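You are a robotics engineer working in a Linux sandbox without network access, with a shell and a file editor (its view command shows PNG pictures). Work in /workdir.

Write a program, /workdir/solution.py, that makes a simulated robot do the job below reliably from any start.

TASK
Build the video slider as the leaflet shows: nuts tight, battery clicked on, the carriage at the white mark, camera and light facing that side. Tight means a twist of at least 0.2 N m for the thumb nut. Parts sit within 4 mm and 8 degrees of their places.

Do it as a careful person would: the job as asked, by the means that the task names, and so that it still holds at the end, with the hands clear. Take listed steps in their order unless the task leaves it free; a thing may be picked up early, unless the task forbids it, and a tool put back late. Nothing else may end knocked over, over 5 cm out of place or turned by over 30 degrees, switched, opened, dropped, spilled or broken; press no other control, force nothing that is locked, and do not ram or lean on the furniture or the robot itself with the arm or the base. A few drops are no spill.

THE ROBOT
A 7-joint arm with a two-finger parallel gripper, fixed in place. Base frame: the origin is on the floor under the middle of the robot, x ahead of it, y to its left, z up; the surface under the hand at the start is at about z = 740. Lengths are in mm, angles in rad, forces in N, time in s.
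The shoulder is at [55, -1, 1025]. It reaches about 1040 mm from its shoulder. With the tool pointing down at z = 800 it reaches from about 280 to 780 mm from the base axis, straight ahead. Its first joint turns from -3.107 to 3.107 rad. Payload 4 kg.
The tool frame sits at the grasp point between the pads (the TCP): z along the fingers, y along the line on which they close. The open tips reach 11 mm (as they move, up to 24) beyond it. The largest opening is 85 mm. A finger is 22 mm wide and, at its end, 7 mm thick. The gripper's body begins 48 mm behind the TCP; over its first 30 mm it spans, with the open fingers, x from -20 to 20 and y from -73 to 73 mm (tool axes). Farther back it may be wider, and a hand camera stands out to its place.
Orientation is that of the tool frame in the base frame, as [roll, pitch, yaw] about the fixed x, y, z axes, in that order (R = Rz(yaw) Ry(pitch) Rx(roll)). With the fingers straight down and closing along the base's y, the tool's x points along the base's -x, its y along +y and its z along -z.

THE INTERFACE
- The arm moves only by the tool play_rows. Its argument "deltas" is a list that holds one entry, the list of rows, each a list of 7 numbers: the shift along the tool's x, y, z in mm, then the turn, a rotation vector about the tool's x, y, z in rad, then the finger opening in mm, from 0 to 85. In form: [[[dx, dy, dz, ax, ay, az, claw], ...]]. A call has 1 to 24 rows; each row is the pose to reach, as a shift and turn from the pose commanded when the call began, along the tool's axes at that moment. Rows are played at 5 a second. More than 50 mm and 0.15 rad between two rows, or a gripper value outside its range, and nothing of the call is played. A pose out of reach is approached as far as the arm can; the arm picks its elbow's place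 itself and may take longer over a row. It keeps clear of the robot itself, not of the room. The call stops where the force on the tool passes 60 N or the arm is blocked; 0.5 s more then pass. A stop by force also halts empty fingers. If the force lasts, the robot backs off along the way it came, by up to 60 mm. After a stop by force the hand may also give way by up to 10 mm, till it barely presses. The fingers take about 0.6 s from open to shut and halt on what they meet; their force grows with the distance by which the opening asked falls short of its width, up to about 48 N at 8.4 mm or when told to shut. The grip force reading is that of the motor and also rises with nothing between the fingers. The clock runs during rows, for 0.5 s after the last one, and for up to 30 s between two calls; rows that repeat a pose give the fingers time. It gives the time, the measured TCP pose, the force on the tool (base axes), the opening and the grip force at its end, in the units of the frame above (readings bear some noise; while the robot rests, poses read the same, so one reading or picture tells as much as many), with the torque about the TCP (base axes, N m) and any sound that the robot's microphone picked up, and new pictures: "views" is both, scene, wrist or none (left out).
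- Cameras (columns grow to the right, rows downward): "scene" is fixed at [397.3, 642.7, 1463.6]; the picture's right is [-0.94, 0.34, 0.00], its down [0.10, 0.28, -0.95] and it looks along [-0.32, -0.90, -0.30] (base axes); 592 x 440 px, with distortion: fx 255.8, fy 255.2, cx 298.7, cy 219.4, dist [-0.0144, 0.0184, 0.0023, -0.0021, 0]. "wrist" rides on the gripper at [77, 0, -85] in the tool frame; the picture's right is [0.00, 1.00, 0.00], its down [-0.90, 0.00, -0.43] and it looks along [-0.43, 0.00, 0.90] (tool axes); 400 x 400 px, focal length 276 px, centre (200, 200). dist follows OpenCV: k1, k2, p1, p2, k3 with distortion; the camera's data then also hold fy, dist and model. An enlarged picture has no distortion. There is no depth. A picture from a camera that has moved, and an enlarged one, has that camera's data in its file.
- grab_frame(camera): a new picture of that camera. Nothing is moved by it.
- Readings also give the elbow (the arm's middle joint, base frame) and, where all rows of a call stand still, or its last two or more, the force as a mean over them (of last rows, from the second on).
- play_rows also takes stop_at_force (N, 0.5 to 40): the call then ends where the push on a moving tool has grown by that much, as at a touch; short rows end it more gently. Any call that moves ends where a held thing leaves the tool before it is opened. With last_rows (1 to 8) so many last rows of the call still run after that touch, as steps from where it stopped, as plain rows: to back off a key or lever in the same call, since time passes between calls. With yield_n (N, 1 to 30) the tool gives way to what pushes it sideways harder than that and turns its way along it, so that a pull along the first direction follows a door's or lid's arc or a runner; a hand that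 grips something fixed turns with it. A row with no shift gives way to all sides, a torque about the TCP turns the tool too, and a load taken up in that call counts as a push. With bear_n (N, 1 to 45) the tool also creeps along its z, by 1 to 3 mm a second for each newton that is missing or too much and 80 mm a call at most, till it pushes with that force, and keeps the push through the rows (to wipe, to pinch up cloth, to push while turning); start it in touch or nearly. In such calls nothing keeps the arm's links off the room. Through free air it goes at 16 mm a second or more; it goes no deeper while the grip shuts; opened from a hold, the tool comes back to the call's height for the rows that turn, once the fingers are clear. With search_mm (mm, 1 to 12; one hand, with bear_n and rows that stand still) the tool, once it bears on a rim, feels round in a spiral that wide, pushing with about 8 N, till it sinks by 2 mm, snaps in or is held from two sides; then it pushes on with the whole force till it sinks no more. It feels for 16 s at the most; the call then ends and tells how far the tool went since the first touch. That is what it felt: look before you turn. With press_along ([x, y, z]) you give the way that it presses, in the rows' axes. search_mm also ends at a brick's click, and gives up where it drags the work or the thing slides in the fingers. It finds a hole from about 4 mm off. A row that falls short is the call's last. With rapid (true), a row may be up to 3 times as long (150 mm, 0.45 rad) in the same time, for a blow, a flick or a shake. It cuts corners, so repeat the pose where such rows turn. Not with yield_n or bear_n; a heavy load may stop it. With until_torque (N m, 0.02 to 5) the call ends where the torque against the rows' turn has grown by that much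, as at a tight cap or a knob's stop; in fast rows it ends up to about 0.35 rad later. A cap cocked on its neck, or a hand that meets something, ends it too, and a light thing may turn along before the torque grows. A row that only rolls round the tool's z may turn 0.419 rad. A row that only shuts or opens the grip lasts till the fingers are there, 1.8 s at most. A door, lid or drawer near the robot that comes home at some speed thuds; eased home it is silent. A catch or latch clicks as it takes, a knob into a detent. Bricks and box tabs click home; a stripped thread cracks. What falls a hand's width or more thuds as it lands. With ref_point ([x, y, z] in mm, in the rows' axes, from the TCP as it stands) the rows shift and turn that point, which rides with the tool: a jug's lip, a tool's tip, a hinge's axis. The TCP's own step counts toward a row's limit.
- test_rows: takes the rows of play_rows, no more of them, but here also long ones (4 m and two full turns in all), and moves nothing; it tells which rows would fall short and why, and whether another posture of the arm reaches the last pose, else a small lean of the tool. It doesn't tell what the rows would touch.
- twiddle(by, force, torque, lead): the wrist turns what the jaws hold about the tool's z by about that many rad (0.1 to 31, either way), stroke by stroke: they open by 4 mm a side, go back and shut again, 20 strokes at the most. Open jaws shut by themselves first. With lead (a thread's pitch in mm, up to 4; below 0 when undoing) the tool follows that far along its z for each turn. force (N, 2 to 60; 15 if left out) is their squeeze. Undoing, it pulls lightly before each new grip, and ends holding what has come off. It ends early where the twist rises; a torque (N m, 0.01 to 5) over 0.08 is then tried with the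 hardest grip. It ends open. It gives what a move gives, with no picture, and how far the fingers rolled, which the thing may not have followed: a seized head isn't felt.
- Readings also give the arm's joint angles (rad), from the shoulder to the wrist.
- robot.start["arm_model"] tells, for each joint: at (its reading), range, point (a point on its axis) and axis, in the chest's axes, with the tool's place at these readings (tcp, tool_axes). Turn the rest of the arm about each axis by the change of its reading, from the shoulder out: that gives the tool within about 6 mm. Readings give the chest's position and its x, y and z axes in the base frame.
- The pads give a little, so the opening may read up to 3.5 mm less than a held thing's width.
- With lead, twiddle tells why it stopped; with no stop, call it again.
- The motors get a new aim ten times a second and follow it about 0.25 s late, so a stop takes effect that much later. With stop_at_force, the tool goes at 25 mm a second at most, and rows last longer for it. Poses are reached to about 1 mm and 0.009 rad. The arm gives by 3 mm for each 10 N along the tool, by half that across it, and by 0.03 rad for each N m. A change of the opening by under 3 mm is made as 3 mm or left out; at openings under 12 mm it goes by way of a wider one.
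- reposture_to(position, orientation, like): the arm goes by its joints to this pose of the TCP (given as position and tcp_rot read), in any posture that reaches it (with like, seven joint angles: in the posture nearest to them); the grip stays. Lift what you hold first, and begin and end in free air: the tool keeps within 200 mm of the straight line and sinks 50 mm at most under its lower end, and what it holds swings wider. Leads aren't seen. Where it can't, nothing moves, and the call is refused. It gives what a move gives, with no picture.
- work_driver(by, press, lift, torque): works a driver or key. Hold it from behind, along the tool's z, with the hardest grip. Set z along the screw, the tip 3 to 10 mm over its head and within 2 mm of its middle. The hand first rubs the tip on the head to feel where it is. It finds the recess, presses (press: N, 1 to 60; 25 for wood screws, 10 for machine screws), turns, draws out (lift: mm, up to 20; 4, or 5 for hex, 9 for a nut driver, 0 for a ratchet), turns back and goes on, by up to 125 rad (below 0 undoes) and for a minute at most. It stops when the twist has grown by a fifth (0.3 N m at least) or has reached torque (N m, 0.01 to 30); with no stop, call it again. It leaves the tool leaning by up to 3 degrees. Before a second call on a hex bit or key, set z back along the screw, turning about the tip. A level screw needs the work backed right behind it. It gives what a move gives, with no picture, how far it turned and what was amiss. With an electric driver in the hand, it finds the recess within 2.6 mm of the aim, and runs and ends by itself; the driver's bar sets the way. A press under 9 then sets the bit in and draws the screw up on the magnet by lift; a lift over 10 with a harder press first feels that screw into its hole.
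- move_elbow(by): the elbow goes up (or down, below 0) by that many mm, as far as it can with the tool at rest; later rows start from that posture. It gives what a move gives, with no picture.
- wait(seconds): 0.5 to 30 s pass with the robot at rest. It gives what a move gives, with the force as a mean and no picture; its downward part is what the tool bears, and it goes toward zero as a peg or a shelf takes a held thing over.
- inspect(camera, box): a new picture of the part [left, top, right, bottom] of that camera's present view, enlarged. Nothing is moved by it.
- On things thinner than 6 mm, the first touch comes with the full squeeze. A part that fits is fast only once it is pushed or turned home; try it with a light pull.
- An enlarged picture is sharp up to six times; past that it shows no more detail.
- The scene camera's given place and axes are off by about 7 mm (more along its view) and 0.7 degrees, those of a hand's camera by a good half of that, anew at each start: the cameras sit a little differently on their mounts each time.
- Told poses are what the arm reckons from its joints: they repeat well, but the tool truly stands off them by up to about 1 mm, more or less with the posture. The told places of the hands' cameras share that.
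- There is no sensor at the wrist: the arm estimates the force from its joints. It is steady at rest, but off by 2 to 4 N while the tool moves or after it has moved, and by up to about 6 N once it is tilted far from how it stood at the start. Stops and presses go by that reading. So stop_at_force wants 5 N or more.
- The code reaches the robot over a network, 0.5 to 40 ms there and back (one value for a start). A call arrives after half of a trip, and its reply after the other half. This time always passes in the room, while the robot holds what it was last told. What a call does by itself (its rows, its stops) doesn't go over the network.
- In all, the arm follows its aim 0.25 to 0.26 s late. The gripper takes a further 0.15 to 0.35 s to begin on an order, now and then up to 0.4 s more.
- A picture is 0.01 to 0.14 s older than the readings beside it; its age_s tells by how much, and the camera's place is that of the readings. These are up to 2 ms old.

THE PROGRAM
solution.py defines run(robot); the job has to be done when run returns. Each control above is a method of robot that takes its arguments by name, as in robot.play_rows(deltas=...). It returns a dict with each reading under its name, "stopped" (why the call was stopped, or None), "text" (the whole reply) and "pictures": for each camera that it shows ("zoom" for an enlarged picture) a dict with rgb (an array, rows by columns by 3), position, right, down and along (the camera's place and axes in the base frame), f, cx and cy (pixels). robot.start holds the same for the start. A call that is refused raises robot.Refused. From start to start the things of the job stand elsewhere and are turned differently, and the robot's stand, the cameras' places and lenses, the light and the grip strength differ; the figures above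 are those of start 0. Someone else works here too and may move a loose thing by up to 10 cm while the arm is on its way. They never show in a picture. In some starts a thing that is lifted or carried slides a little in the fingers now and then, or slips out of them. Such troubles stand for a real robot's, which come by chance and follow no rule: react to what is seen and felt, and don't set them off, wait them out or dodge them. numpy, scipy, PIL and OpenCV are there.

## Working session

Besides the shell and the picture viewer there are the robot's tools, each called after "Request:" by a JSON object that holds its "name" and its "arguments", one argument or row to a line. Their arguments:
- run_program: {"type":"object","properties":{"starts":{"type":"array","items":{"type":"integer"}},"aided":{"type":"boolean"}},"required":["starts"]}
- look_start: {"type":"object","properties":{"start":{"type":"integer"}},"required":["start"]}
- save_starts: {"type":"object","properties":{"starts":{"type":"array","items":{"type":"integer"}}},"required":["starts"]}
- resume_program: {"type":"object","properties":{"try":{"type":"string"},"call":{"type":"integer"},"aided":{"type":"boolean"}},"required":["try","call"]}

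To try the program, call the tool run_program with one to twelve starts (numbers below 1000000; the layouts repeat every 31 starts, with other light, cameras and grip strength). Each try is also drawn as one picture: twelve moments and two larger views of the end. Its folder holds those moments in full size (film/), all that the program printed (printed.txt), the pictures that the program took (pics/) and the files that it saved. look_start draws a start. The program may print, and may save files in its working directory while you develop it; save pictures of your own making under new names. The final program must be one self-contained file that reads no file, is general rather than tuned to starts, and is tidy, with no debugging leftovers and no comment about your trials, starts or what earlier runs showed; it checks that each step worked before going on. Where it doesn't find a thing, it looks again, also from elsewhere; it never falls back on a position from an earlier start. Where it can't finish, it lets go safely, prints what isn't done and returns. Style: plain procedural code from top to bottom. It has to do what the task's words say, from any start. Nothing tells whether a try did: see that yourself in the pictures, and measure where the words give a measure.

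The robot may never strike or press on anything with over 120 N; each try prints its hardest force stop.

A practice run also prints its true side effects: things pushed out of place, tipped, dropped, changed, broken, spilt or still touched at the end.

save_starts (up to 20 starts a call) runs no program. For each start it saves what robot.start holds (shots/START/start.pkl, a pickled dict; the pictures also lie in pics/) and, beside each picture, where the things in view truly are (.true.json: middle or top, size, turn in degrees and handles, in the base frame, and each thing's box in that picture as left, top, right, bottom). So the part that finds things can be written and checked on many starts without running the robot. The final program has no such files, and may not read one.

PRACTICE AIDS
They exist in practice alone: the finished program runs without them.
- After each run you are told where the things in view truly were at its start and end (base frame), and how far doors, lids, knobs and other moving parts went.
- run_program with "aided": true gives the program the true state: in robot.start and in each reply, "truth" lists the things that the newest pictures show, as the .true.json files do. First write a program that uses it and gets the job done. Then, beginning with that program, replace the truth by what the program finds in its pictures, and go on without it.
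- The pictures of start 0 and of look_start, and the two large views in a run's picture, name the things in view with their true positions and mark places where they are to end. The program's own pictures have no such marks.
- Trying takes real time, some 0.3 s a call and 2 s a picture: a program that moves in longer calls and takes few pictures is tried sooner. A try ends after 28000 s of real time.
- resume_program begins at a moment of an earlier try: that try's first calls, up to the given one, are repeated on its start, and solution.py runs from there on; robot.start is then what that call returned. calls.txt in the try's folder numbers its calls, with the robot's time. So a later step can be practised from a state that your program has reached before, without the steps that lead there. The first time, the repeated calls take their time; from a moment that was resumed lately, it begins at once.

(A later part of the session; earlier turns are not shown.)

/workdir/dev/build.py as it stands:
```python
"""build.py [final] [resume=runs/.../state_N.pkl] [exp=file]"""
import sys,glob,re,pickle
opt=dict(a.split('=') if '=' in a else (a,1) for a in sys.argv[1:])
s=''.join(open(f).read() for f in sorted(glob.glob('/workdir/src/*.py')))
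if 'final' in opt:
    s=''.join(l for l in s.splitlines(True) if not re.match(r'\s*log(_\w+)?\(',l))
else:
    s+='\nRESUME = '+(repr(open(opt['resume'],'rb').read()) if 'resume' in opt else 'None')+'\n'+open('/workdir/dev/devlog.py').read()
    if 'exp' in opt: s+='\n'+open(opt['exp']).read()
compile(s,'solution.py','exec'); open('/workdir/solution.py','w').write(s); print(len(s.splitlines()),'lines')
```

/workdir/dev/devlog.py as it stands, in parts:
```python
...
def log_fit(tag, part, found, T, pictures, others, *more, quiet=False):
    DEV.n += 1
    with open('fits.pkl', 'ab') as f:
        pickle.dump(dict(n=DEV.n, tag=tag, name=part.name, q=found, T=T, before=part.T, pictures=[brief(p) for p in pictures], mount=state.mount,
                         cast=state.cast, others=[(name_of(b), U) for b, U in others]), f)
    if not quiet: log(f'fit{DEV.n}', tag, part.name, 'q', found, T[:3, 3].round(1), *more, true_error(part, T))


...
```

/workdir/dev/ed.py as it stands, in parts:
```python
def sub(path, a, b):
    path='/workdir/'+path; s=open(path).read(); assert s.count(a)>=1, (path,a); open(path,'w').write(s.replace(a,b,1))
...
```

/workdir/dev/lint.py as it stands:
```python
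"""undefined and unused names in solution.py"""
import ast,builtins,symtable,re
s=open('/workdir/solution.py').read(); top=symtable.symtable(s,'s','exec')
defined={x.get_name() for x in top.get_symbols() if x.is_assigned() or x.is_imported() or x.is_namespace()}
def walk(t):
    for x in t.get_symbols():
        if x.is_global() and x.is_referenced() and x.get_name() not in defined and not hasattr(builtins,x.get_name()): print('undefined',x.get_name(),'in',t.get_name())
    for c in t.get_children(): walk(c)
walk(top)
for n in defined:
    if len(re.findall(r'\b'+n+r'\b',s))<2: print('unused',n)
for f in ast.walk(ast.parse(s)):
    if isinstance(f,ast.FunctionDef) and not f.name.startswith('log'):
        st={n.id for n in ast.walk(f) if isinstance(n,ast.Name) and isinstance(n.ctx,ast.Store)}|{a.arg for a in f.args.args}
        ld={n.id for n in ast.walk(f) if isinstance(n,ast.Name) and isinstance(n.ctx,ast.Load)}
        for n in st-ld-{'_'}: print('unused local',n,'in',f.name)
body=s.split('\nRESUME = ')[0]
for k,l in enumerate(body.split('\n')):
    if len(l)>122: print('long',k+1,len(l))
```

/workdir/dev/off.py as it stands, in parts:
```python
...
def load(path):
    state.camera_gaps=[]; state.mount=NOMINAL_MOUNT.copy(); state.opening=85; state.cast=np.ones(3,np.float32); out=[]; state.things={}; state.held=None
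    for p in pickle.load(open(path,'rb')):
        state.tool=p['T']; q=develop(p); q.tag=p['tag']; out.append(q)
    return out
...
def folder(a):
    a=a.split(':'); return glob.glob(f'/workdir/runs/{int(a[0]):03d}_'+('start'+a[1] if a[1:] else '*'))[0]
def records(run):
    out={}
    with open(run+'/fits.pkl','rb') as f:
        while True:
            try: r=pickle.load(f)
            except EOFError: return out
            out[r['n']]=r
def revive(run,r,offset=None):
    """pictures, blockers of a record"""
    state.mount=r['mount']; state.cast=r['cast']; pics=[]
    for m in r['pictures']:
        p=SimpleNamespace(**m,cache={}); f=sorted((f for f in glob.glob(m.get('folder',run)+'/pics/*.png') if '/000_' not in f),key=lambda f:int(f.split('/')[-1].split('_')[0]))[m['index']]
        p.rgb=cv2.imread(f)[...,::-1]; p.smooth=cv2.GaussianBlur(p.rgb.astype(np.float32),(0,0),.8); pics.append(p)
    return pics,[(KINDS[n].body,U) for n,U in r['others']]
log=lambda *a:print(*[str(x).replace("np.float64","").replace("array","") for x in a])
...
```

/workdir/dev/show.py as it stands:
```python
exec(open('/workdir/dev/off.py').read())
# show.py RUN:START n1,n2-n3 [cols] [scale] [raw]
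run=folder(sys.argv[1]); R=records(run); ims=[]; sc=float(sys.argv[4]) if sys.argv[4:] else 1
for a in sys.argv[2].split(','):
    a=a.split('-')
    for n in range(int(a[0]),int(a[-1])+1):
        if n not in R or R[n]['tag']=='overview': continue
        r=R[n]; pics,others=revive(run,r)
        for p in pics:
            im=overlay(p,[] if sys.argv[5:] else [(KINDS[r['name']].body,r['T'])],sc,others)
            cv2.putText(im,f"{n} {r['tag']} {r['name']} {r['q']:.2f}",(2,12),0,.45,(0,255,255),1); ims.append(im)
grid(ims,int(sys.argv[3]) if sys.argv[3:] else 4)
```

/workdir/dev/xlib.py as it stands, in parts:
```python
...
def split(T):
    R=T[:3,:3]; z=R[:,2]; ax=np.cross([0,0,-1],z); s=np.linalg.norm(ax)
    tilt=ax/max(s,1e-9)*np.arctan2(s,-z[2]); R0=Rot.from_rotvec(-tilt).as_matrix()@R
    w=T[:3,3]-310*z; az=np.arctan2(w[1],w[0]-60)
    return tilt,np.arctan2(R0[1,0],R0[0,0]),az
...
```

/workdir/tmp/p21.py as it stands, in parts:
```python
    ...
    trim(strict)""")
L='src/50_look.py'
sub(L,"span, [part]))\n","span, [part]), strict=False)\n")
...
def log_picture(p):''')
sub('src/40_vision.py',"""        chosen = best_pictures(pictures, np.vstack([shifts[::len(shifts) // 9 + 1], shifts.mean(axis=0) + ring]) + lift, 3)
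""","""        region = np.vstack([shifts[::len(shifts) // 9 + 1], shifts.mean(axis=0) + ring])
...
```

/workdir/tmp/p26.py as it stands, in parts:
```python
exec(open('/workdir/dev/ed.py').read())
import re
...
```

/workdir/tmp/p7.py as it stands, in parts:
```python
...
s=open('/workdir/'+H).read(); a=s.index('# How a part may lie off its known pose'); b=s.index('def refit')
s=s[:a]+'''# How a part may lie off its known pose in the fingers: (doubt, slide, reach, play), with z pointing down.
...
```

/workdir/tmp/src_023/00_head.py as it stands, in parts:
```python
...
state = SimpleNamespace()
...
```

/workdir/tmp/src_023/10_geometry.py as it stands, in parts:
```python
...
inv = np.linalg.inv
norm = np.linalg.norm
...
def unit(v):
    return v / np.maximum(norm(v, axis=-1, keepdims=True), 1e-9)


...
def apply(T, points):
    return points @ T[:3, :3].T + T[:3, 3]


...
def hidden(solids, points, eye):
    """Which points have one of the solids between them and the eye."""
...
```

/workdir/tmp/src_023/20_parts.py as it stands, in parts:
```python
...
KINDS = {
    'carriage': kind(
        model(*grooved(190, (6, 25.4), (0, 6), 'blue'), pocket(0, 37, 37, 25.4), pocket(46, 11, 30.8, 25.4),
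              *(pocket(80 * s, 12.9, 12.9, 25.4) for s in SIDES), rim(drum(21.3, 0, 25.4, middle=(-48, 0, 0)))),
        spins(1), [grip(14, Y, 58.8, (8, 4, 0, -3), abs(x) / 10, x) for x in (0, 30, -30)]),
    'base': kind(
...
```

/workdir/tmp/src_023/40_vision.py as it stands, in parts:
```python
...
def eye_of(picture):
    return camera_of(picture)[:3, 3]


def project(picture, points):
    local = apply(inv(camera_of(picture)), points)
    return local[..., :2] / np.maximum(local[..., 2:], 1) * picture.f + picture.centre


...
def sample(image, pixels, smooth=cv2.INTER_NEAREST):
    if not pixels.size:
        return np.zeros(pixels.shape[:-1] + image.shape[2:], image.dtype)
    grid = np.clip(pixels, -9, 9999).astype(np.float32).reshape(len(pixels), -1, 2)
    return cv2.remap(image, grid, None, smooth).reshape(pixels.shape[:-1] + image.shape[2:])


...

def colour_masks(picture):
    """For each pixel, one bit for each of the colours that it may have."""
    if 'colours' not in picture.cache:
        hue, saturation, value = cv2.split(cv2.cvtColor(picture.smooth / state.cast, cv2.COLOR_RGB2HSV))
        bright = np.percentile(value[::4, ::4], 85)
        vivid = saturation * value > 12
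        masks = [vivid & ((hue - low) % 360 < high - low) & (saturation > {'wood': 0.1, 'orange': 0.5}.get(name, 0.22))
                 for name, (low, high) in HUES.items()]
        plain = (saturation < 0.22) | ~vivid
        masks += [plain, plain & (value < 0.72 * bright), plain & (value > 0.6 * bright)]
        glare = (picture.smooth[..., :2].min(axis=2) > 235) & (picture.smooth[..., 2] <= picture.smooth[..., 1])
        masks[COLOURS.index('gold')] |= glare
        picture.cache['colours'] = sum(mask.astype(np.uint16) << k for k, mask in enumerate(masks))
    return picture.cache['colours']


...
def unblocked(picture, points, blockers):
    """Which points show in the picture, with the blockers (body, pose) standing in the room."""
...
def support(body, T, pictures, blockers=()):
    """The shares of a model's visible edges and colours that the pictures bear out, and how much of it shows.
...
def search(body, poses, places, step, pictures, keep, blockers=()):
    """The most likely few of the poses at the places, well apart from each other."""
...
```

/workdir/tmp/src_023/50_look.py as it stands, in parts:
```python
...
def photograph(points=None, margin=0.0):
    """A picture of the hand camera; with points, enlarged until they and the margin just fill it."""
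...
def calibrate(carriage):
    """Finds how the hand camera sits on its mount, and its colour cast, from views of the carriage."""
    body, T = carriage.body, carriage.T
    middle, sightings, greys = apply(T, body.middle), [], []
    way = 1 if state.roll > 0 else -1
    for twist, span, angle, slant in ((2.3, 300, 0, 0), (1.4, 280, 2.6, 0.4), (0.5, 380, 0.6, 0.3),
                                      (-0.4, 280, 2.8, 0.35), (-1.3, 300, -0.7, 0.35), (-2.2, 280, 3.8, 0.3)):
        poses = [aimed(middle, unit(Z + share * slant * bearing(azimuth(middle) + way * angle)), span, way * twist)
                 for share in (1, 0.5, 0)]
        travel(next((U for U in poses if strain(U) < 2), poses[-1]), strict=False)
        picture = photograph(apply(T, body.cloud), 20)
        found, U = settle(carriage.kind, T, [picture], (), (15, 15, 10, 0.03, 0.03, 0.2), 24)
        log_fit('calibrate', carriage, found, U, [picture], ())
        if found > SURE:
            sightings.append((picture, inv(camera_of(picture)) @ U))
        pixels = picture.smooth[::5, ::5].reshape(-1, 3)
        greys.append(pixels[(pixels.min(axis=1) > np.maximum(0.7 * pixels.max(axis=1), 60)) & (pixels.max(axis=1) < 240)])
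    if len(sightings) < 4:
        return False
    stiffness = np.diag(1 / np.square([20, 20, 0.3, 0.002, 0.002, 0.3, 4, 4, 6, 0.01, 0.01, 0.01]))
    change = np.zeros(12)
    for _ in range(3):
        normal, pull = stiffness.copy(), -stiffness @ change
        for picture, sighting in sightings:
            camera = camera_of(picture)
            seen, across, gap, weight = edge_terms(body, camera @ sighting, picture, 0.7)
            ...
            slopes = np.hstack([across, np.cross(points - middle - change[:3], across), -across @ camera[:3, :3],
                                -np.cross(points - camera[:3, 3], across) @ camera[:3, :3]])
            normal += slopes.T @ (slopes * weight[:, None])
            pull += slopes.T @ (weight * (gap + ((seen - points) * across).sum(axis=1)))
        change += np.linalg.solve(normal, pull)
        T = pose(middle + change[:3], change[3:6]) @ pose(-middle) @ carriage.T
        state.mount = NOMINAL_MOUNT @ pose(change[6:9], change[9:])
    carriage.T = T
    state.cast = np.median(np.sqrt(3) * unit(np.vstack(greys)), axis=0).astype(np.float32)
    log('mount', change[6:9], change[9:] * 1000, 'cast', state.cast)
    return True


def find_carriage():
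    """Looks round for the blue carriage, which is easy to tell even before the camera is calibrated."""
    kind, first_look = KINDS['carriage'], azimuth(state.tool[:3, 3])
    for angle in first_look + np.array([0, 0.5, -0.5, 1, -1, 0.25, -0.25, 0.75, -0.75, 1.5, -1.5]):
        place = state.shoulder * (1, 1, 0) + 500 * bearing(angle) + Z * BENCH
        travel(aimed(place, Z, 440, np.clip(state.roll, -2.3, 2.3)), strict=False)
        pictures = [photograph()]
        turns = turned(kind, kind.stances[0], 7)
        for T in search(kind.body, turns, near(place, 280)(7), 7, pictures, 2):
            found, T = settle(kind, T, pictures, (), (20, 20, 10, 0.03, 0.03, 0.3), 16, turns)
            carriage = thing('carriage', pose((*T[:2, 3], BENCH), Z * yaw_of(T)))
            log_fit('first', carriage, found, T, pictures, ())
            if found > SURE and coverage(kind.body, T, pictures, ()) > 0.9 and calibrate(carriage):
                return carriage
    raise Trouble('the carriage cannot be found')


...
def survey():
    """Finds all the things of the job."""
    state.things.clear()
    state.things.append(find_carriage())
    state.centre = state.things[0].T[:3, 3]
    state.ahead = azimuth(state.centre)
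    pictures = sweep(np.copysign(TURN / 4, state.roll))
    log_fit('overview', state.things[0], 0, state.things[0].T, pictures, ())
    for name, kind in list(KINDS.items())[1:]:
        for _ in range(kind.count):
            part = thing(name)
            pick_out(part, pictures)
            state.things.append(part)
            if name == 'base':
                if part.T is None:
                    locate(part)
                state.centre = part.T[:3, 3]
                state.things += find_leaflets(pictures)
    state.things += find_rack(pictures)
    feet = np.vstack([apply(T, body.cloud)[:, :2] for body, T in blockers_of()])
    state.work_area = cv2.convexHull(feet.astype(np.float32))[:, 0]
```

```bash
cd /workdir && export OMP_NUM_THREADS=1; cat dev/off.py; python3 dev/show.py 26:74 11 4 0.9 raw; cat > tmp/q1.py <<'EOF'
exec(open('/workdir/dev/off.py').read())
run=folder(sys.argv[1]); R=records(run)
for n in map(int,sys.argv[2].split(',')):
    r=R[n]; pics,others=revive(run,r); b=KINDS[r['name']].body
    print(n, r['name'], r['q'], vars(support(b,r['T'],pics,others)), state.cast)
    for p in pics:
        T=r['T']; eye=apply(inv(T),eye_of(p)); f=(unit(eye-b.skin[:,:3])*b.skin[:,3:]).sum(1); i=np.flatnonzero(f>0.2); s=apply(T,b.skin[i,:3]); ok=unblocked(p,s,others)&~hidden(b.solids,b.skin[i,:3],eye)
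        px=sample(p.smooth,project(p,s[ok])); hsv=cv2.cvtColor((px/state.cast)[None].astype(np.float32),cv2.COLOR_RGB2HSV)[0]
        v=cv2.cvtColor(p.smooth/state.cast,cv2.COLOR_RGB2HSV)[...,2]
        print(' rgb',np.median(px,0).round(),'hsv',np.percentile(hsv,[20,50,80],axis=0).round(2).tolist(),'bright',np.percentile(v,85).round())
EOF
python3 tmp/q1.py 26:74 11
```

```text
import pickle,json,glob,time,sys
for f in sorted(glob.glob('/workdir/src/*.py')): exec(compile(open(f).read(),f,'exec'))
log_picture=lambda *a:None
np.set_printoptions(suppress=True,precision=2,linewidth=200)
TRUE={'slider base':'base','rod saddle':'saddle','slider rod':'rod','rod clamp':'clamp','carriage':'carriage','bubble level':'level','camera riser':'riser','mini camera':'camera','accessory post':'post','memory drive':'drive','microphone':'microphone','windscreen':'windscreen','cube light':'light'}
def load(path):
    state.camera_gaps=[]; state.mount=NOMINAL_MOUNT.copy(); state.opening=85; state.cast=np.ones(3,np.float32); out=[]; state.things={}; state.held=None
    for p in pickle.load(open(path,'rb')):
        state.tool=p['T']; q=develop(p); q.tag=p['tag']; out.append(q)
    return out
def overlay(pic,items,scale=1,blockers=()):
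    im=cv2.resize(getattr(pic,'rgb',pic.smooth).astype(np.uint8)[...,::-1].copy(),None,fx=scale,fy=scale,interpolation=cv2.INTER_CUBIC)
    for body,T in items:
        P=visible_edges(body,T,pic,blockers)[0]
        if len(P):
            for u in project(pic,P): cv2.circle(im,tuple(int(((v+.5)*scale-.5)*16) for v in u),9,(0,255,0),-1,cv2.LINE_AA,4)
    return im
def grid(ims,cols,fn='/workdir/tmp/a.png'):
    ims=list(ims)
    while len(ims)%cols: ims.append(ims[0]*0)
    cv2.imwrite(fn,np.vstack([np.hstack(ims[i:i+cols]) for i in range(0,len(ims),cols)]))

def folder(a):
    a=a.split(':'); return glob.glob(f'/workdir/runs/{int(a[0]):03d}_'+('start'+a[1] if a[1:] else '*'))[0]
def records(run):
    out={}
    with open(run+'/fits.pkl','rb') as f:
        while True:
            try: r=pickle.load(f)
            except EOFError: return out
            out[r['n']]=r
def revive(run,r,offset=None):
    """pictures, blockers of a record"""
    state.mount=r['mount']; state.cast=r['cast']; pics=[]
    for m in r['pictures']:
        p=SimpleNamespace(**m,cache={}); f=sorted((f for f in glob.glob(m.get('folder',run)+'/pics/*.png') if '/000_' not in f),key=lambda f:int(f.split('/')[-1].split('_')[0]))[m['index']]
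        p.rgb=cv2.imread(f)[...,::-1]; p.smooth=cv2.GaussianBlur(p.rgb.astype(np.float32),(0,0),.8); pics.append(p)
    return pics,[(KINDS[n].body,U) for n,U in r['others']]
log=lambda *a:print(*[str(x).replace("np.float64","").replace("array","") for x in a])
for _n in 'log_fit log_hold log_plan log_miss log_stop log_sides'.split(): globals()[_n]=lambda *a,**k:None
11 base 0.2383641885294419 {'edges': np.float64(0.8730057204580708), 'matched': np.float64(553.6186811667786), 'colours': np.float64(0.16382311108181807), 'shown': np.float64(1.6255701233161561)} [0.85 1.   1.13]
 rgb [ 73. 100. 127.] hsv [[205.73, 0.23, 54.96], [207.23, 0.24, 112.46], [208.69, 0.31, 119.15]] bright 225.0
 rgb [ 63.  87. 109.] hsv [[204.15, 0.23, 34.18], [206.23, 0.25, 97.2], [207.75, 0.33, 111.07]] bright 226.0
 rgb [ 86. 117. 147.] hsv [[204.99, 0.22, 45.77], [206.53, 0.23, 130.7], [208.06, 0.32, 138.36]] bright 227.0
 rgb [ 76. 104. 132.] hsv [[205.02, 0.23, 45.23], [206.74, 0.24, 117.32], [208.4, 0.32, 127.32]] bright 218.0
```

View /workdir/tmp/a.png

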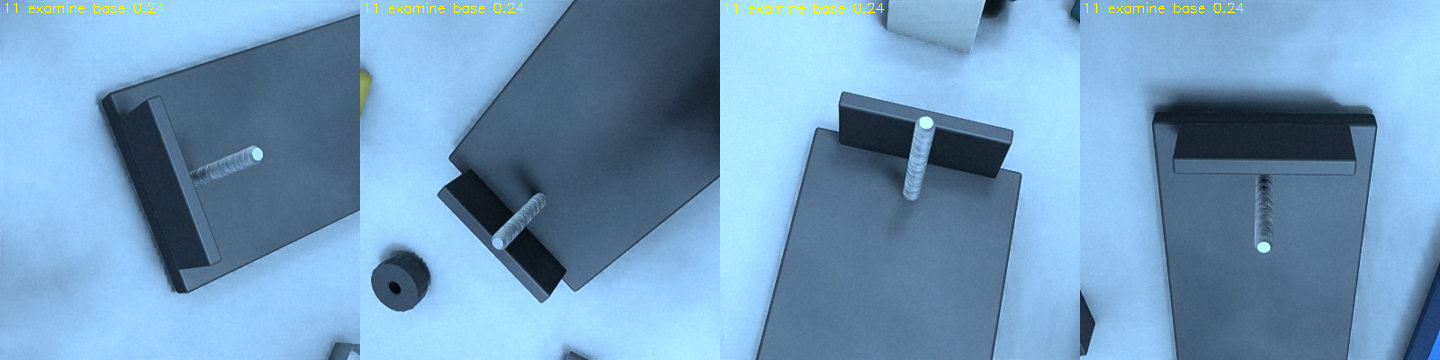

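Request:
{"name": "save_starts", "arguments": {
  "starts": [93,94,95,96,97,98,99,100,101,102,103,104,105,106,107,108,109,110,111,112]
}}

```text
shots/93: start.pkl, pics/000_scene.true.json, pics/000_wrist.true.json
shots/94: start.pkl, pics/000_scene.true.json, pics/000_wrist.true.json
shots/95: start.pkl, pics/000_scene.true.json, pics/000_wrist.true.json
shots/96: start.pkl, pics/000_scene.true.json, pics/000_wrist.true.json
shots/97: start.pkl, pics/000_scene.true.json, pics/000_wrist.true.json
shots/98: start.pkl, pics/000_scene.true.json, pics/000_wrist.true.json
shots/99: start.pkl, pics/000_scene.true.json, pics/000_wrist.true.json
shots/100: start.pkl, pics/000_scene.true.json, pics/000_wrist.true.json
shots/101: start.pkl, pics/000_scene.true.json, pics/000_wrist.true.json
shots/102: start.pkl, pics/000_scene.true.json, pics/000_wrist.true.json
shots/103: start.pkl, pics/000_scene.true.json, pics/000_wrist.true.json
shots/104: start.pkl, pics/000_scene.true.json, pics/000_wrist.true.json
shots/105: start.pkl, pics/000_scene.true.json, pics/000_wrist.true.json
shots/106: start.pkl, pics/000_scene.true.json, pics/000_wrist.true.json
shots/107: start.pkl, pics/000_scene.true.json, pics/000_wrist.true.json
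shots/108: start.pkl, pics/000_scene.true.json, pics/000_wrist.true.json
shots/109: start.pkl, pics/000_scene.true.json, pics/000_wrist.true.json
shots/110: start.pkl, pics/000_scene.true.json, pics/000_wrist.true.json
shots/111: start.pkl, pics/000_scene.true.json, pics/000_wrist.true.json
shots/112: start.pkl, pics/000_scene.true.json, pics/000_wrist.true.json
```

Request:
{"name": "save_starts", "arguments": {
  "starts": [124,125,126,127,128,129,130,131,132,133,134,135,136,137,138,139,140,141,142,143]
}}

```text
shots/124: start.pkl, pics/000_scene.true.json, pics/000_wrist.true.json
shots/125: start.pkl, pics/000_scene.true.json, pics/000_wrist.true.json
shots/126: start.pkl, pics/000_scene.true.json, pics/000_wrist.true.json
shots/127: start.pkl, pics/000_scene.true.json, pics/000_wrist.true.json
shots/128: start.pkl, pics/000_scene.true.json, pics/000_wrist.true.json
shots/129: start.pkl, pics/000_scene.true.json, pics/000_wrist.true.json
shots/130: start.pkl, pics/000_scene.true.json, pics/000_wrist.true.json
shots/131: start.pkl, pics/000_scene.true.json, pics/000_wrist.true.json
shots/132: start.pkl, pics/000_scene.true.json, pics/000_wrist.true.json
shots/133: start.pkl, pics/000_scene.true.json, pics/000_wrist.true.json
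shots/134: start.pkl, pics/000_scene.true.json, pics/000_wrist.true.json
shots/135: start.pkl, pics/000_scene.true.json, pics/000_wrist.true.json
shots/136: start.pkl, pics/000_scene.true.json, pics/000_wrist.true.json
shots/137: start.pkl, pics/000_scene.true.json, pics/000_wrist.true.json
shots/138: start.pkl, pics/000_scene.true.json, pics/000_wrist.true.json
shots/139: start.pkl, pics/000_scene.true.json, pics/000_wrist.true.json
shots/140: start.pkl, pics/000_scene.true.json, pics/000_wrist.true.json
shots/141: start.pkl, pics/000_scene.true.json, pics/000_wrist.true.json
shots/142: start.pkl, pics/000_scene.true.json, pics/000_wrist.true.json
shots/143: start.pkl, pics/000_scene.true.json, pics/000_wrist.true.json
```

Request:
{"name": "save_starts", "arguments": {
  "starts": [155,156,157,158,159,160,161,162,163,164,165,166,167,168,169,170,171,172,173,174]
}}

```text
shots/155: start.pkl, pics/000_scene.true.json, pics/000_wrist.true.json
shots/156: start.pkl, pics/000_scene.true.json, pics/000_wrist.true.json
shots/157: start.pkl, pics/000_scene.true.json, pics/000_wrist.true.json
shots/158: start.pkl, pics/000_scene.true.json, pics/000_wrist.true.json
shots/159: start.pkl, pics/000_scene.true.json, pics/000_wrist.true.json
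shots/160: start.pkl, pics/000_scene.true.json, pics/000_wrist.true.json
shots/161: start.pkl, pics/000_scene.true.json, pics/000_wrist.true.json
shots/162: start.pkl, pics/000_scene.true.json, pics/000_wrist.true.json
shots/163: start.pkl, pics/000_scene.true.json, pics/000_wrist.true.json
shots/164: start.pkl, pics/000_scene.true.json, pics/000_wrist.true.json
shots/165: start.pkl, pics/000_scene.true.json, pics/000_wrist.true.json
shots/166: start.pkl, pics/000_scene.true.json, pics/000_wrist.true.json
shots/167: start.pkl, pics/000_scene.true.json, pics/000_wrist.true.json
shots/168: start.pkl, pics/000_scene.true.json, pics/000_wrist.true.json
shots/169: start.pkl, pics/000_scene.true.json, pics/000_wrist.true.json
shots/170: start.pkl, pics/000_scene.true.json, pics/000_wrist.true.json
shots/171: start.pkl, pics/000_scene.true.json, pics/000_wrist.true.json
shots/172: start.pkl, pics/000_scene.true.json, pics/000_wrist.true.json
shots/173: start.pkl, pics/000_scene.true.json, pics/000_wrist.true.json
shots/174: start.pkl, pics/000_scene.true.json, pics/000_wrist.true.json
```

Request:
{"name": "save_starts", "arguments": {
  "starts": [186,187,188,189,190,191,192,193,194,195,196,197,198,199,200,201,202,203,204,205]
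}}

```text
shots/186: start.pkl, pics/000_scene.true.json, pics/000_wrist.true.json
shots/187: start.pkl, pics/000_scene.true.json, pics/000_wrist.true.json
shots/188: start.pkl, pics/000_scene.true.json, pics/000_wrist.true.json
shots/189: start.pkl, pics/000_scene.true.json, pics/000_wrist.true.json
shots/190: start.pkl, pics/000_scene.true.json, pics/000_wrist.true.json
shots/191: start.pkl, pics/000_scene.true.json, pics/000_wrist.true.json
shots/192: start.pkl, pics/000_scene.true.json, pics/000_wrist.true.json
shots/193: start.pkl, pics/000_scene.true.json, pics/000_wrist.true.json
shots/194: start.pkl, pics/000_scene.true.json, pics/000_wrist.true.json
shots/195: start.pkl, pics/000_scene.true.json, pics/000_wrist.true.json
shots/196: start.pkl, pics/000_scene.true.json, pics/000_wrist.true.json
shots/197: start.pkl, pics/000_scene.true.json, pics/000_wrist.true.json
shots/198: start.pkl, pics/000_scene.true.json, pics/000_wrist.true.json
shots/199: start.pkl, pics/000_scene.true.json, pics/000_wrist.true.json
shots/200: start.pkl, pics/000_scene.true.json, pics/000_wrist.true.json
shots/201: start.pkl, pics/000_scene.true.json, pics/000_wrist.true.json
shots/202: start.pkl, pics/000_scene.true.json, pics/000_wrist.true.json
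shots/203: start.pkl, pics/000_scene.true.json, pics/000_wrist.true.json
shots/204: start.pkl, pics/000_scene.true.json, pics/000_wrist.true.json
shots/205: start.pkl, pics/000_scene.true.json, pics/000_wrist.true.json
```

Request:
{"name": "save_starts", "arguments": {
  "starts": [217,218,219,220,221,222,223,224,225,226,227,228,229,230,231,232,233,234,235,236]
}}

```text
shots/217: start.pkl, pics/000_scene.true.json, pics/000_wrist.true.json
shots/218: start.pkl, pics/000_scene.true.json, pics/000_wrist.true.json
shots/219: start.pkl, pics/000_scene.true.json, pics/000_wrist.true.json
shots/220: start.pkl, pics/000_scene.true.json, pics/000_wrist.true.json
shots/221: start.pkl, pics/000_scene.true.json, pics/000_wrist.true.json
shots/222: start.pkl, pics/000_scene.true.json, pics/000_wrist.true.json
shots/223: start.pkl, pics/000_scene.true.json, pics/000_wrist.true.json
shots/224: start.pkl, pics/000_scene.true.json, pics/000_wrist.true.json
shots/225: start.pkl, pics/000_scene.true.json, pics/000_wrist.true.json
shots/226: start.pkl, pics/000_scene.true.json, pics/000_wrist.true.json
shots/227: start.pkl, pics/000_scene.true.json, pics/000_wrist.true.json
shots/228: start.pkl, pics/000_scene.true.json, pics/000_wrist.true.json
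shots/229: start.pkl, pics/000_scene.true.json, pics/000_wrist.true.json
shots/230: start.pkl, pics/000_scene.true.json, pics/000_wrist.true.json
shots/231: start.pkl, pics/000_scene.true.json, pics/000_wrist.true.json
shots/232: start.pkl, pics/000_scene.true.json, pics/000_wrist.true.json
shots/233: start.pkl, pics/000_scene.true.json, pics/000_wrist.true.json
shots/234: start.pkl, pics/000_scene.true.json, pics/000_wrist.true.json
shots/235: start.pkl, pics/000_scene.true.json, pics/000_wrist.true.json
shots/236: start.pkl, pics/000_scene.true.json, pics/000_wrist.true.json
```

```bash
cd /workdir; df -h . | tail -1; cat > dev/light.py <<'EOF'
import glob,cv2,numpy as np,re
rows={}
for f in glob.glob('/workdir/shots/*/pics/000_wrist.png')+glob.glob('/workdir/runs/02[26]_*/pics/000_wrist.png')+glob.glob('/workdir/runs/023_*/pics/000_wrist.png'):
    s=int(re.search(r'(\d+)/pics',f).group(1)); im=cv2.imread(f)[...,::-1].astype(np.float32)[:250]
    sm=cv2.GaussianBlur(im,(0,0),.8); px=sm.reshape(-1,3); ok=(px.min(1)>40)&(px.max(1)<240)
    c=np.median(px[ok]/np.linalg.norm(px[ok],axis=1,keepdims=True),0)*3**.5
    g=np.median(np.linalg.norm(sm[:,1:]-sm[:,:-1],axis=2))
    y=im.mean(2); g1=np.hypot(*np.gradient(cv2.GaussianBlur(y,(0,0),.4))); g2=np.hypot(*np.gradient(cv2.GaussianBlur(y,(0,0),2)))
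    rows[s]=[c[2]/c[0],c[1]/np.sqrt(c[0]*c[2]),np.median(px.mean(1)),(px.max(1)>250).mean(),g,np.percentile(g1,99.5)/np.percentile(g2,99.5)]
S=np.array(sorted(rows)); R=np.array([rows[s] for s in S])
for k,n in enumerate('blue/red green bright clipped grain sharp'.split()):
    o=np.argsort(R[:,k]); print(n,'low',[(int(S[i]),round(float(R[i,k]),2)) for i in o[:6]],'med',np.median(R[:,k]).round(2),'high',[(int(S[i]),round(float(R[i,k]),2)) for i in o[::-1][:8]])
print(len(S), np.round(rows[74],2))
EOF
python3 dev/light.py; grep -h " mount " runs/0{18,19,22,23,26}*/log.txt | sed 's/.*cast//' | sort | tr '\n' ' '
```

```text
/dev/vda        252G  6.6G   75G   9% /
blue/red low [(226, 0.81), (12, 0.9), (204, 0.91), (17, 0.92), (161, 0.92), (11, 0.93)] med 1.01 high [(74, 1.66), (104, 1.16), (221, 1.15), (236, 1.13), (220, 1.12), (202, 1.11), (62, 1.11), (42, 1.11)]
green low [(172, 0.94), (39, 0.94), (226, 0.94), (68, 0.94), (128, 0.95), (134, 0.95)] med 0.97 high [(74, 1.05), (70, 1.0), (104, 0.99), (106, 0.99), (156, 0.99), (137, 0.99), (93, 0.99), (5, 0.99)]
bright low [(225, 42.09), (15, 42.51), (17, 46.58), (67, 49.27), (124, 49.48), (36, 50.94)] med 113.8 high [(134, 163.86), (200, 159.98), (74, 156.51), (136, 155.58), (161, 153.31), (96, 151.87), (229, 151.84), (106, 149.21)]
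clipped low [(0, 0.0), (1, 0.0), (3, 0.0), (4, 0.0), (7, 0.0), (12, 0.0)] med 0.0 high [(94, 0.19), (134, 0.14), (74, 0.09), (125, 0.04), (136, 0.04), (200, 0.02), (99, 0.02), (161, 0.02)]
grain low [(100, 0.6), (7, 0.64), (132, 0.65), (142, 0.65), (124, 0.69), (15, 0.71)] med 1.19 high [(99, 2.13), (97, 2.12), (188, 2.11), (110, 2.06), (161, 2.03), (230, 2.0), (108, 1.99), (219, 1.95)]
sharp low [(9, 1.88), (225, 1.95), (45, 1.95), (233, 2.02), (0, 2.04), (63, 2.09)] med 2.71 high [(72, 4.2), (99, 3.87), (130, 3.86), (1, 3.78), (227, 3.72), (67, 3.66), (191, 3.63), (224, 3.54)]
144 [1.6600e+00 1.0500e+00 1.5651e+02 9.0000e-02 1.6300e+00 2.6900e+00]
 [0.85 1 1.13]  [0.85 1 1.13]  [0.95 0.99 1.06]  [0.96 0.98 1.06]  [0.96 0.98 1.06]  [0.96 0.98 1.06]  [0.96 1 1.04]  [0.97 0.98 1.06]  [0.98 0.96 1.05]  [0.98 0.97 1.04]  [0.98 0.97 1.05]  [0.98 0.97 1.05]  [0.98 0.98 1.04]  [0.98 0.98 1.04]  [0.99 0.96 1.05]  [0.99 0.97 1.03]  [0.99 0.99 1.02]  [0.99 0.99 1.03]  [1 0.96 1.04]  [1 0.97 1.02]  [1 0.97 1.03]  [1 0.98 1.02]  [1 0.98 1.02]  [1 0.98 1.03]  [1 0.99 1.02]  [1.01 0.97 1.01]  [1.01 0.97 1.01]  [1.01 0.97 1.02]  [1.01 0.98 1.01]  [1.01 0.98 1.01]  [1.01 0.98 1.01]  [1.02 0.97 1.01]  [1.02 0.97 1.01]  [1.02 0.97 1.01]  [1.02 0.98 1]  [1.03 0.98 0.99]  [1.04 0.97 0.99]  [1.04 0.98 0.98]  [1.05 0.96 0.98]  [1.05 0.96 0.98]  [1.05 0.98 0.97]  [1.06 0.98 0.96]  [1.06 0.98 0.96] 
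```

```bash
cd /workdir; python3 - <<'EOF'
import cv2,numpy as np,glob
ims=[]
for s,c in [(74,'scene'),(74,'wrist'),(226,'wrist'),(94,'wrist'),(134,'wrist'),(225,'wrist'),(99,'wrist'),(233,'wrist'),(104,'wrist'),(124,'wrist')]:
    f=(glob.glob(f'shots/{s}/pics/000_{c}.png')+glob.glob(f'runs/026_start{s}/pics/000_{c}.png'))[0]
    im=cv2.resize(cv2.imread(f),(300,300),interpolation=cv2.INTER_AREA); cv2.putText(im,str(s),(3,15),0,.5,(0,255,255),1); ims.append(im)
cv2.imwrite('tmp/a.png',np.vstack([np.hstack(ims[:5]),np.hstack(ims[5:])]))
EOF
```

```text
(no output)
```

View /workdir/tmp/a.png

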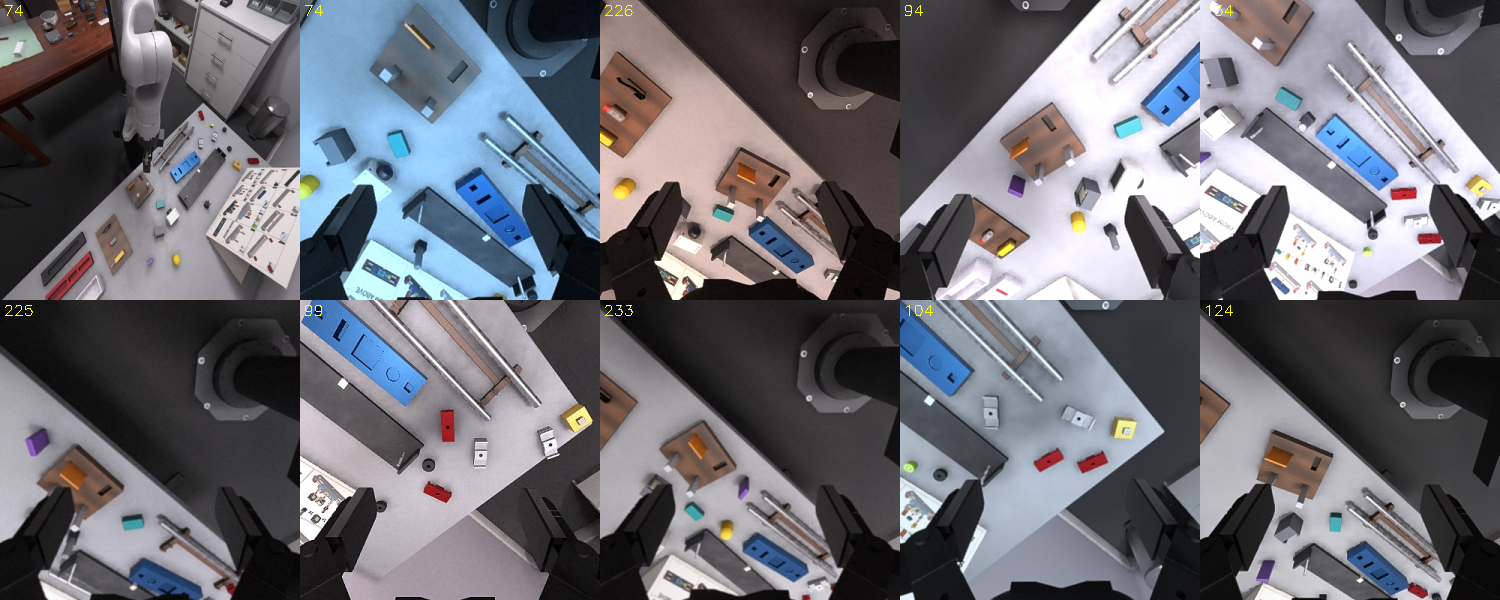

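```bash
cd /workdir && export OMP_NUM_THREADS=1; rm -rf tmp/src_026; cp -r src tmp/src_026; cat > tmp/p27.py <<'EOF'
exec(open('/workdir/dev/ed.py').read())
sub('src/40_vision.py','''def colour_masks(picture):
    """For each pixel, one bit for each of the colours that it may have."""
    if 'colours' not in picture.cache:
        hue, saturation, value = cv2.split(cv2.cvtColor(picture.smooth / state.cast, cv2.COLOR_RGB2HSV))
''','''def note_cast(pictures):
    """Notes the colour cast of the hand camera, from views in which most things are grey."""
    pixels = np.vstack([picture.smooth[::5, ::5].reshape(-1, 3) for picture in pictures])
    tints = np.vstack([state.cast, np.sqrt(3) * unit(pixels[(pixels.min(axis=1) > 50) & (pixels.max(axis=1) < 240)])])
    off = norm(tints - np.median(tints, axis=0), axis=1)
    state.cast = np.median(tints[off <= np.median(off)], axis=0).astype(np.float32)


def balanced(image):
    """An image without the cast. What is blown out stays white."""
    plain = image / state.cast
    return np.where(image > 240, np.minimum(plain.max(axis=2, keepdims=True), image / state.cast.min()), plain)


def colour_masks(picture):
    """For each pixel, one bit for each of the colours that it may have."""
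    if 'colours' not in picture.cache:
        hue, saturation, value = cv2.split(cv2.cvtColor(balanced(picture.smooth), cv2.COLOR_RGB2HSV))
''')
sub('src/50_look.py','''    """Finds how the hand camera sits on its mount, and its colour cast, from views of the carriage."""
    body, T = carriage.body, carriage.T
    middle, sightings, greys = apply(T, body.middle), [], []
''','''    """Finds how the hand camera sits on its mount, from views of the carriage."""
    body, T = carriage.body, carriage.T
    middle, sightings = apply(T, body.middle), []
''')
sub('src/50_look.py','''        pixels = picture.smooth[::5, ::5].reshape(-1, 3)
        greys.append(pixels[(pixels.min(axis=1) > np.maximum(0.7 * pixels.max(axis=1), 60)) & (pixels.max(axis=1) < 240)])
''','')
sub('src/50_look.py','''    state.cast = np.median(np.sqrt(3) * unit(np.vstack(greys)), axis=0).astype(np.float32)
''','')
sub('src/50_look.py','''        pictures = [photograph()]
''','''        pictures = [photograph()]
        note_cast(pictures)
''')
sub('src/50_look.py','''    log_fit('overview',''','''    note_cast(pictures)
    log('cast', state.cast)
    log_fit('overview',''')
EOF
python3 tmp/p27.py; cat > tmp/q2.py <<'EOF'
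exec(open('/workdir/dev/off.py').read())
for run in sorted(glob.glob('/workdir/runs/02[26]_*')):
    R={}
    with open(run+'/fits.pkl','rb') as f:
        while True:
            r=pickle.load(f); R[r['n']]=r
            if r['tag']=='overview': break
    pics,_=revive(run,R[1]); state.cast=np.ones(3,np.float32); note_cast(pics); a=state.cast
    pics,_=revive(run,r); old=state.cast; note_cast(pics)
    print(run[-11:],old,a-old,state.cast-old)
EOF
python3 tmp/q2.py; ls dev
```

```text
022_start16 [1.01 0.98 1.01] [-0.  0. -0.] [ 0.  0. -0.]
022_start17 [1.05 0.96 0.98] [ 0.  0. -0.] [-0.  0. -0.]
022_start36 [0.98 0.97 1.05] [ 0.  0. -0.] [ 0.  0. -0.]
022_start39 [0.98 0.96 1.05] [ 0.  0. -0.] [ 0.  0. -0.]
022_start42 [0.95 0.99 1.06] [ 0.  0. -0.] [ 0.  0. -0.]
022_start45 [0.98 0.98 1.04] [ 0.  0. -0.] [-0.  0. -0.]
022_start49 [0.96 0.98 1.06] [ 0.  0. -0.] [ 0.  0. -0.]
022_start50 [1.   0.99 1.02] [ 0.  0. -0.] [ 0.  0. -0.]
026_start62 [0.96 0.98 1.06] [ 0.  0. -0.] [ 0.  0. -0.]
026_start63 [1.02 0.97 1.01] [-0.  0. -0.] [ 0.  0. -0.]
026_start67 [0.96 0.98 1.06] [ 0.01  0.   -0.01] [ 0.    0.   -0.01]
026_start70 [0.96 1.   1.04] [ 0.  0. -0.] [ 0.  0. -0.]
026_start73 [1.   0.97 1.03] [ 0.  0. -0.] [ 0.  0. -0.]
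026_start74 [0.85 1.   1.13] [-0.12 -0.01  0.09] [-0.12 -0.01  0.1 ]
026_start76 [1.01 0.98 1.01] [-0.  0.  0.] [-0.  0.  0.]
026_start77 [0.98 0.98 1.04] [ 0.  0. -0.] [ 0.  0. -0.]
026_start80 [1.02 0.98 1.  ] [-0.  0.  0.] [ 0.  0. -0.]
026_start81 [1.   0.97 1.02] [ 0.  0. -0.] [ 0.  0. -0.]
build.py
devlog.py
e1.py
e2.py
e3.py
e4.py
e5.py
ed.py
geometry0.py
lg.sh
light.py
lint.py
mc.py
mc2.py
measure.py
measure2.py
mont.py
off.py
plan.py
raw.py
show.py
sum.py
t1.py
t2.py
t3.py
t4.py
t5.py
t6.py
t7.py
tags.py
xlib.py
```

```bash
cd /workdir && grep -c note_cast src/*.py | grep -v ':0'; python3 dev/build.py final && python3 dev/lint.py; python3 dev/build.py
```

```text
src/40_vision.py:1
src/50_look.py:2
2038 lines
2215 lines
```

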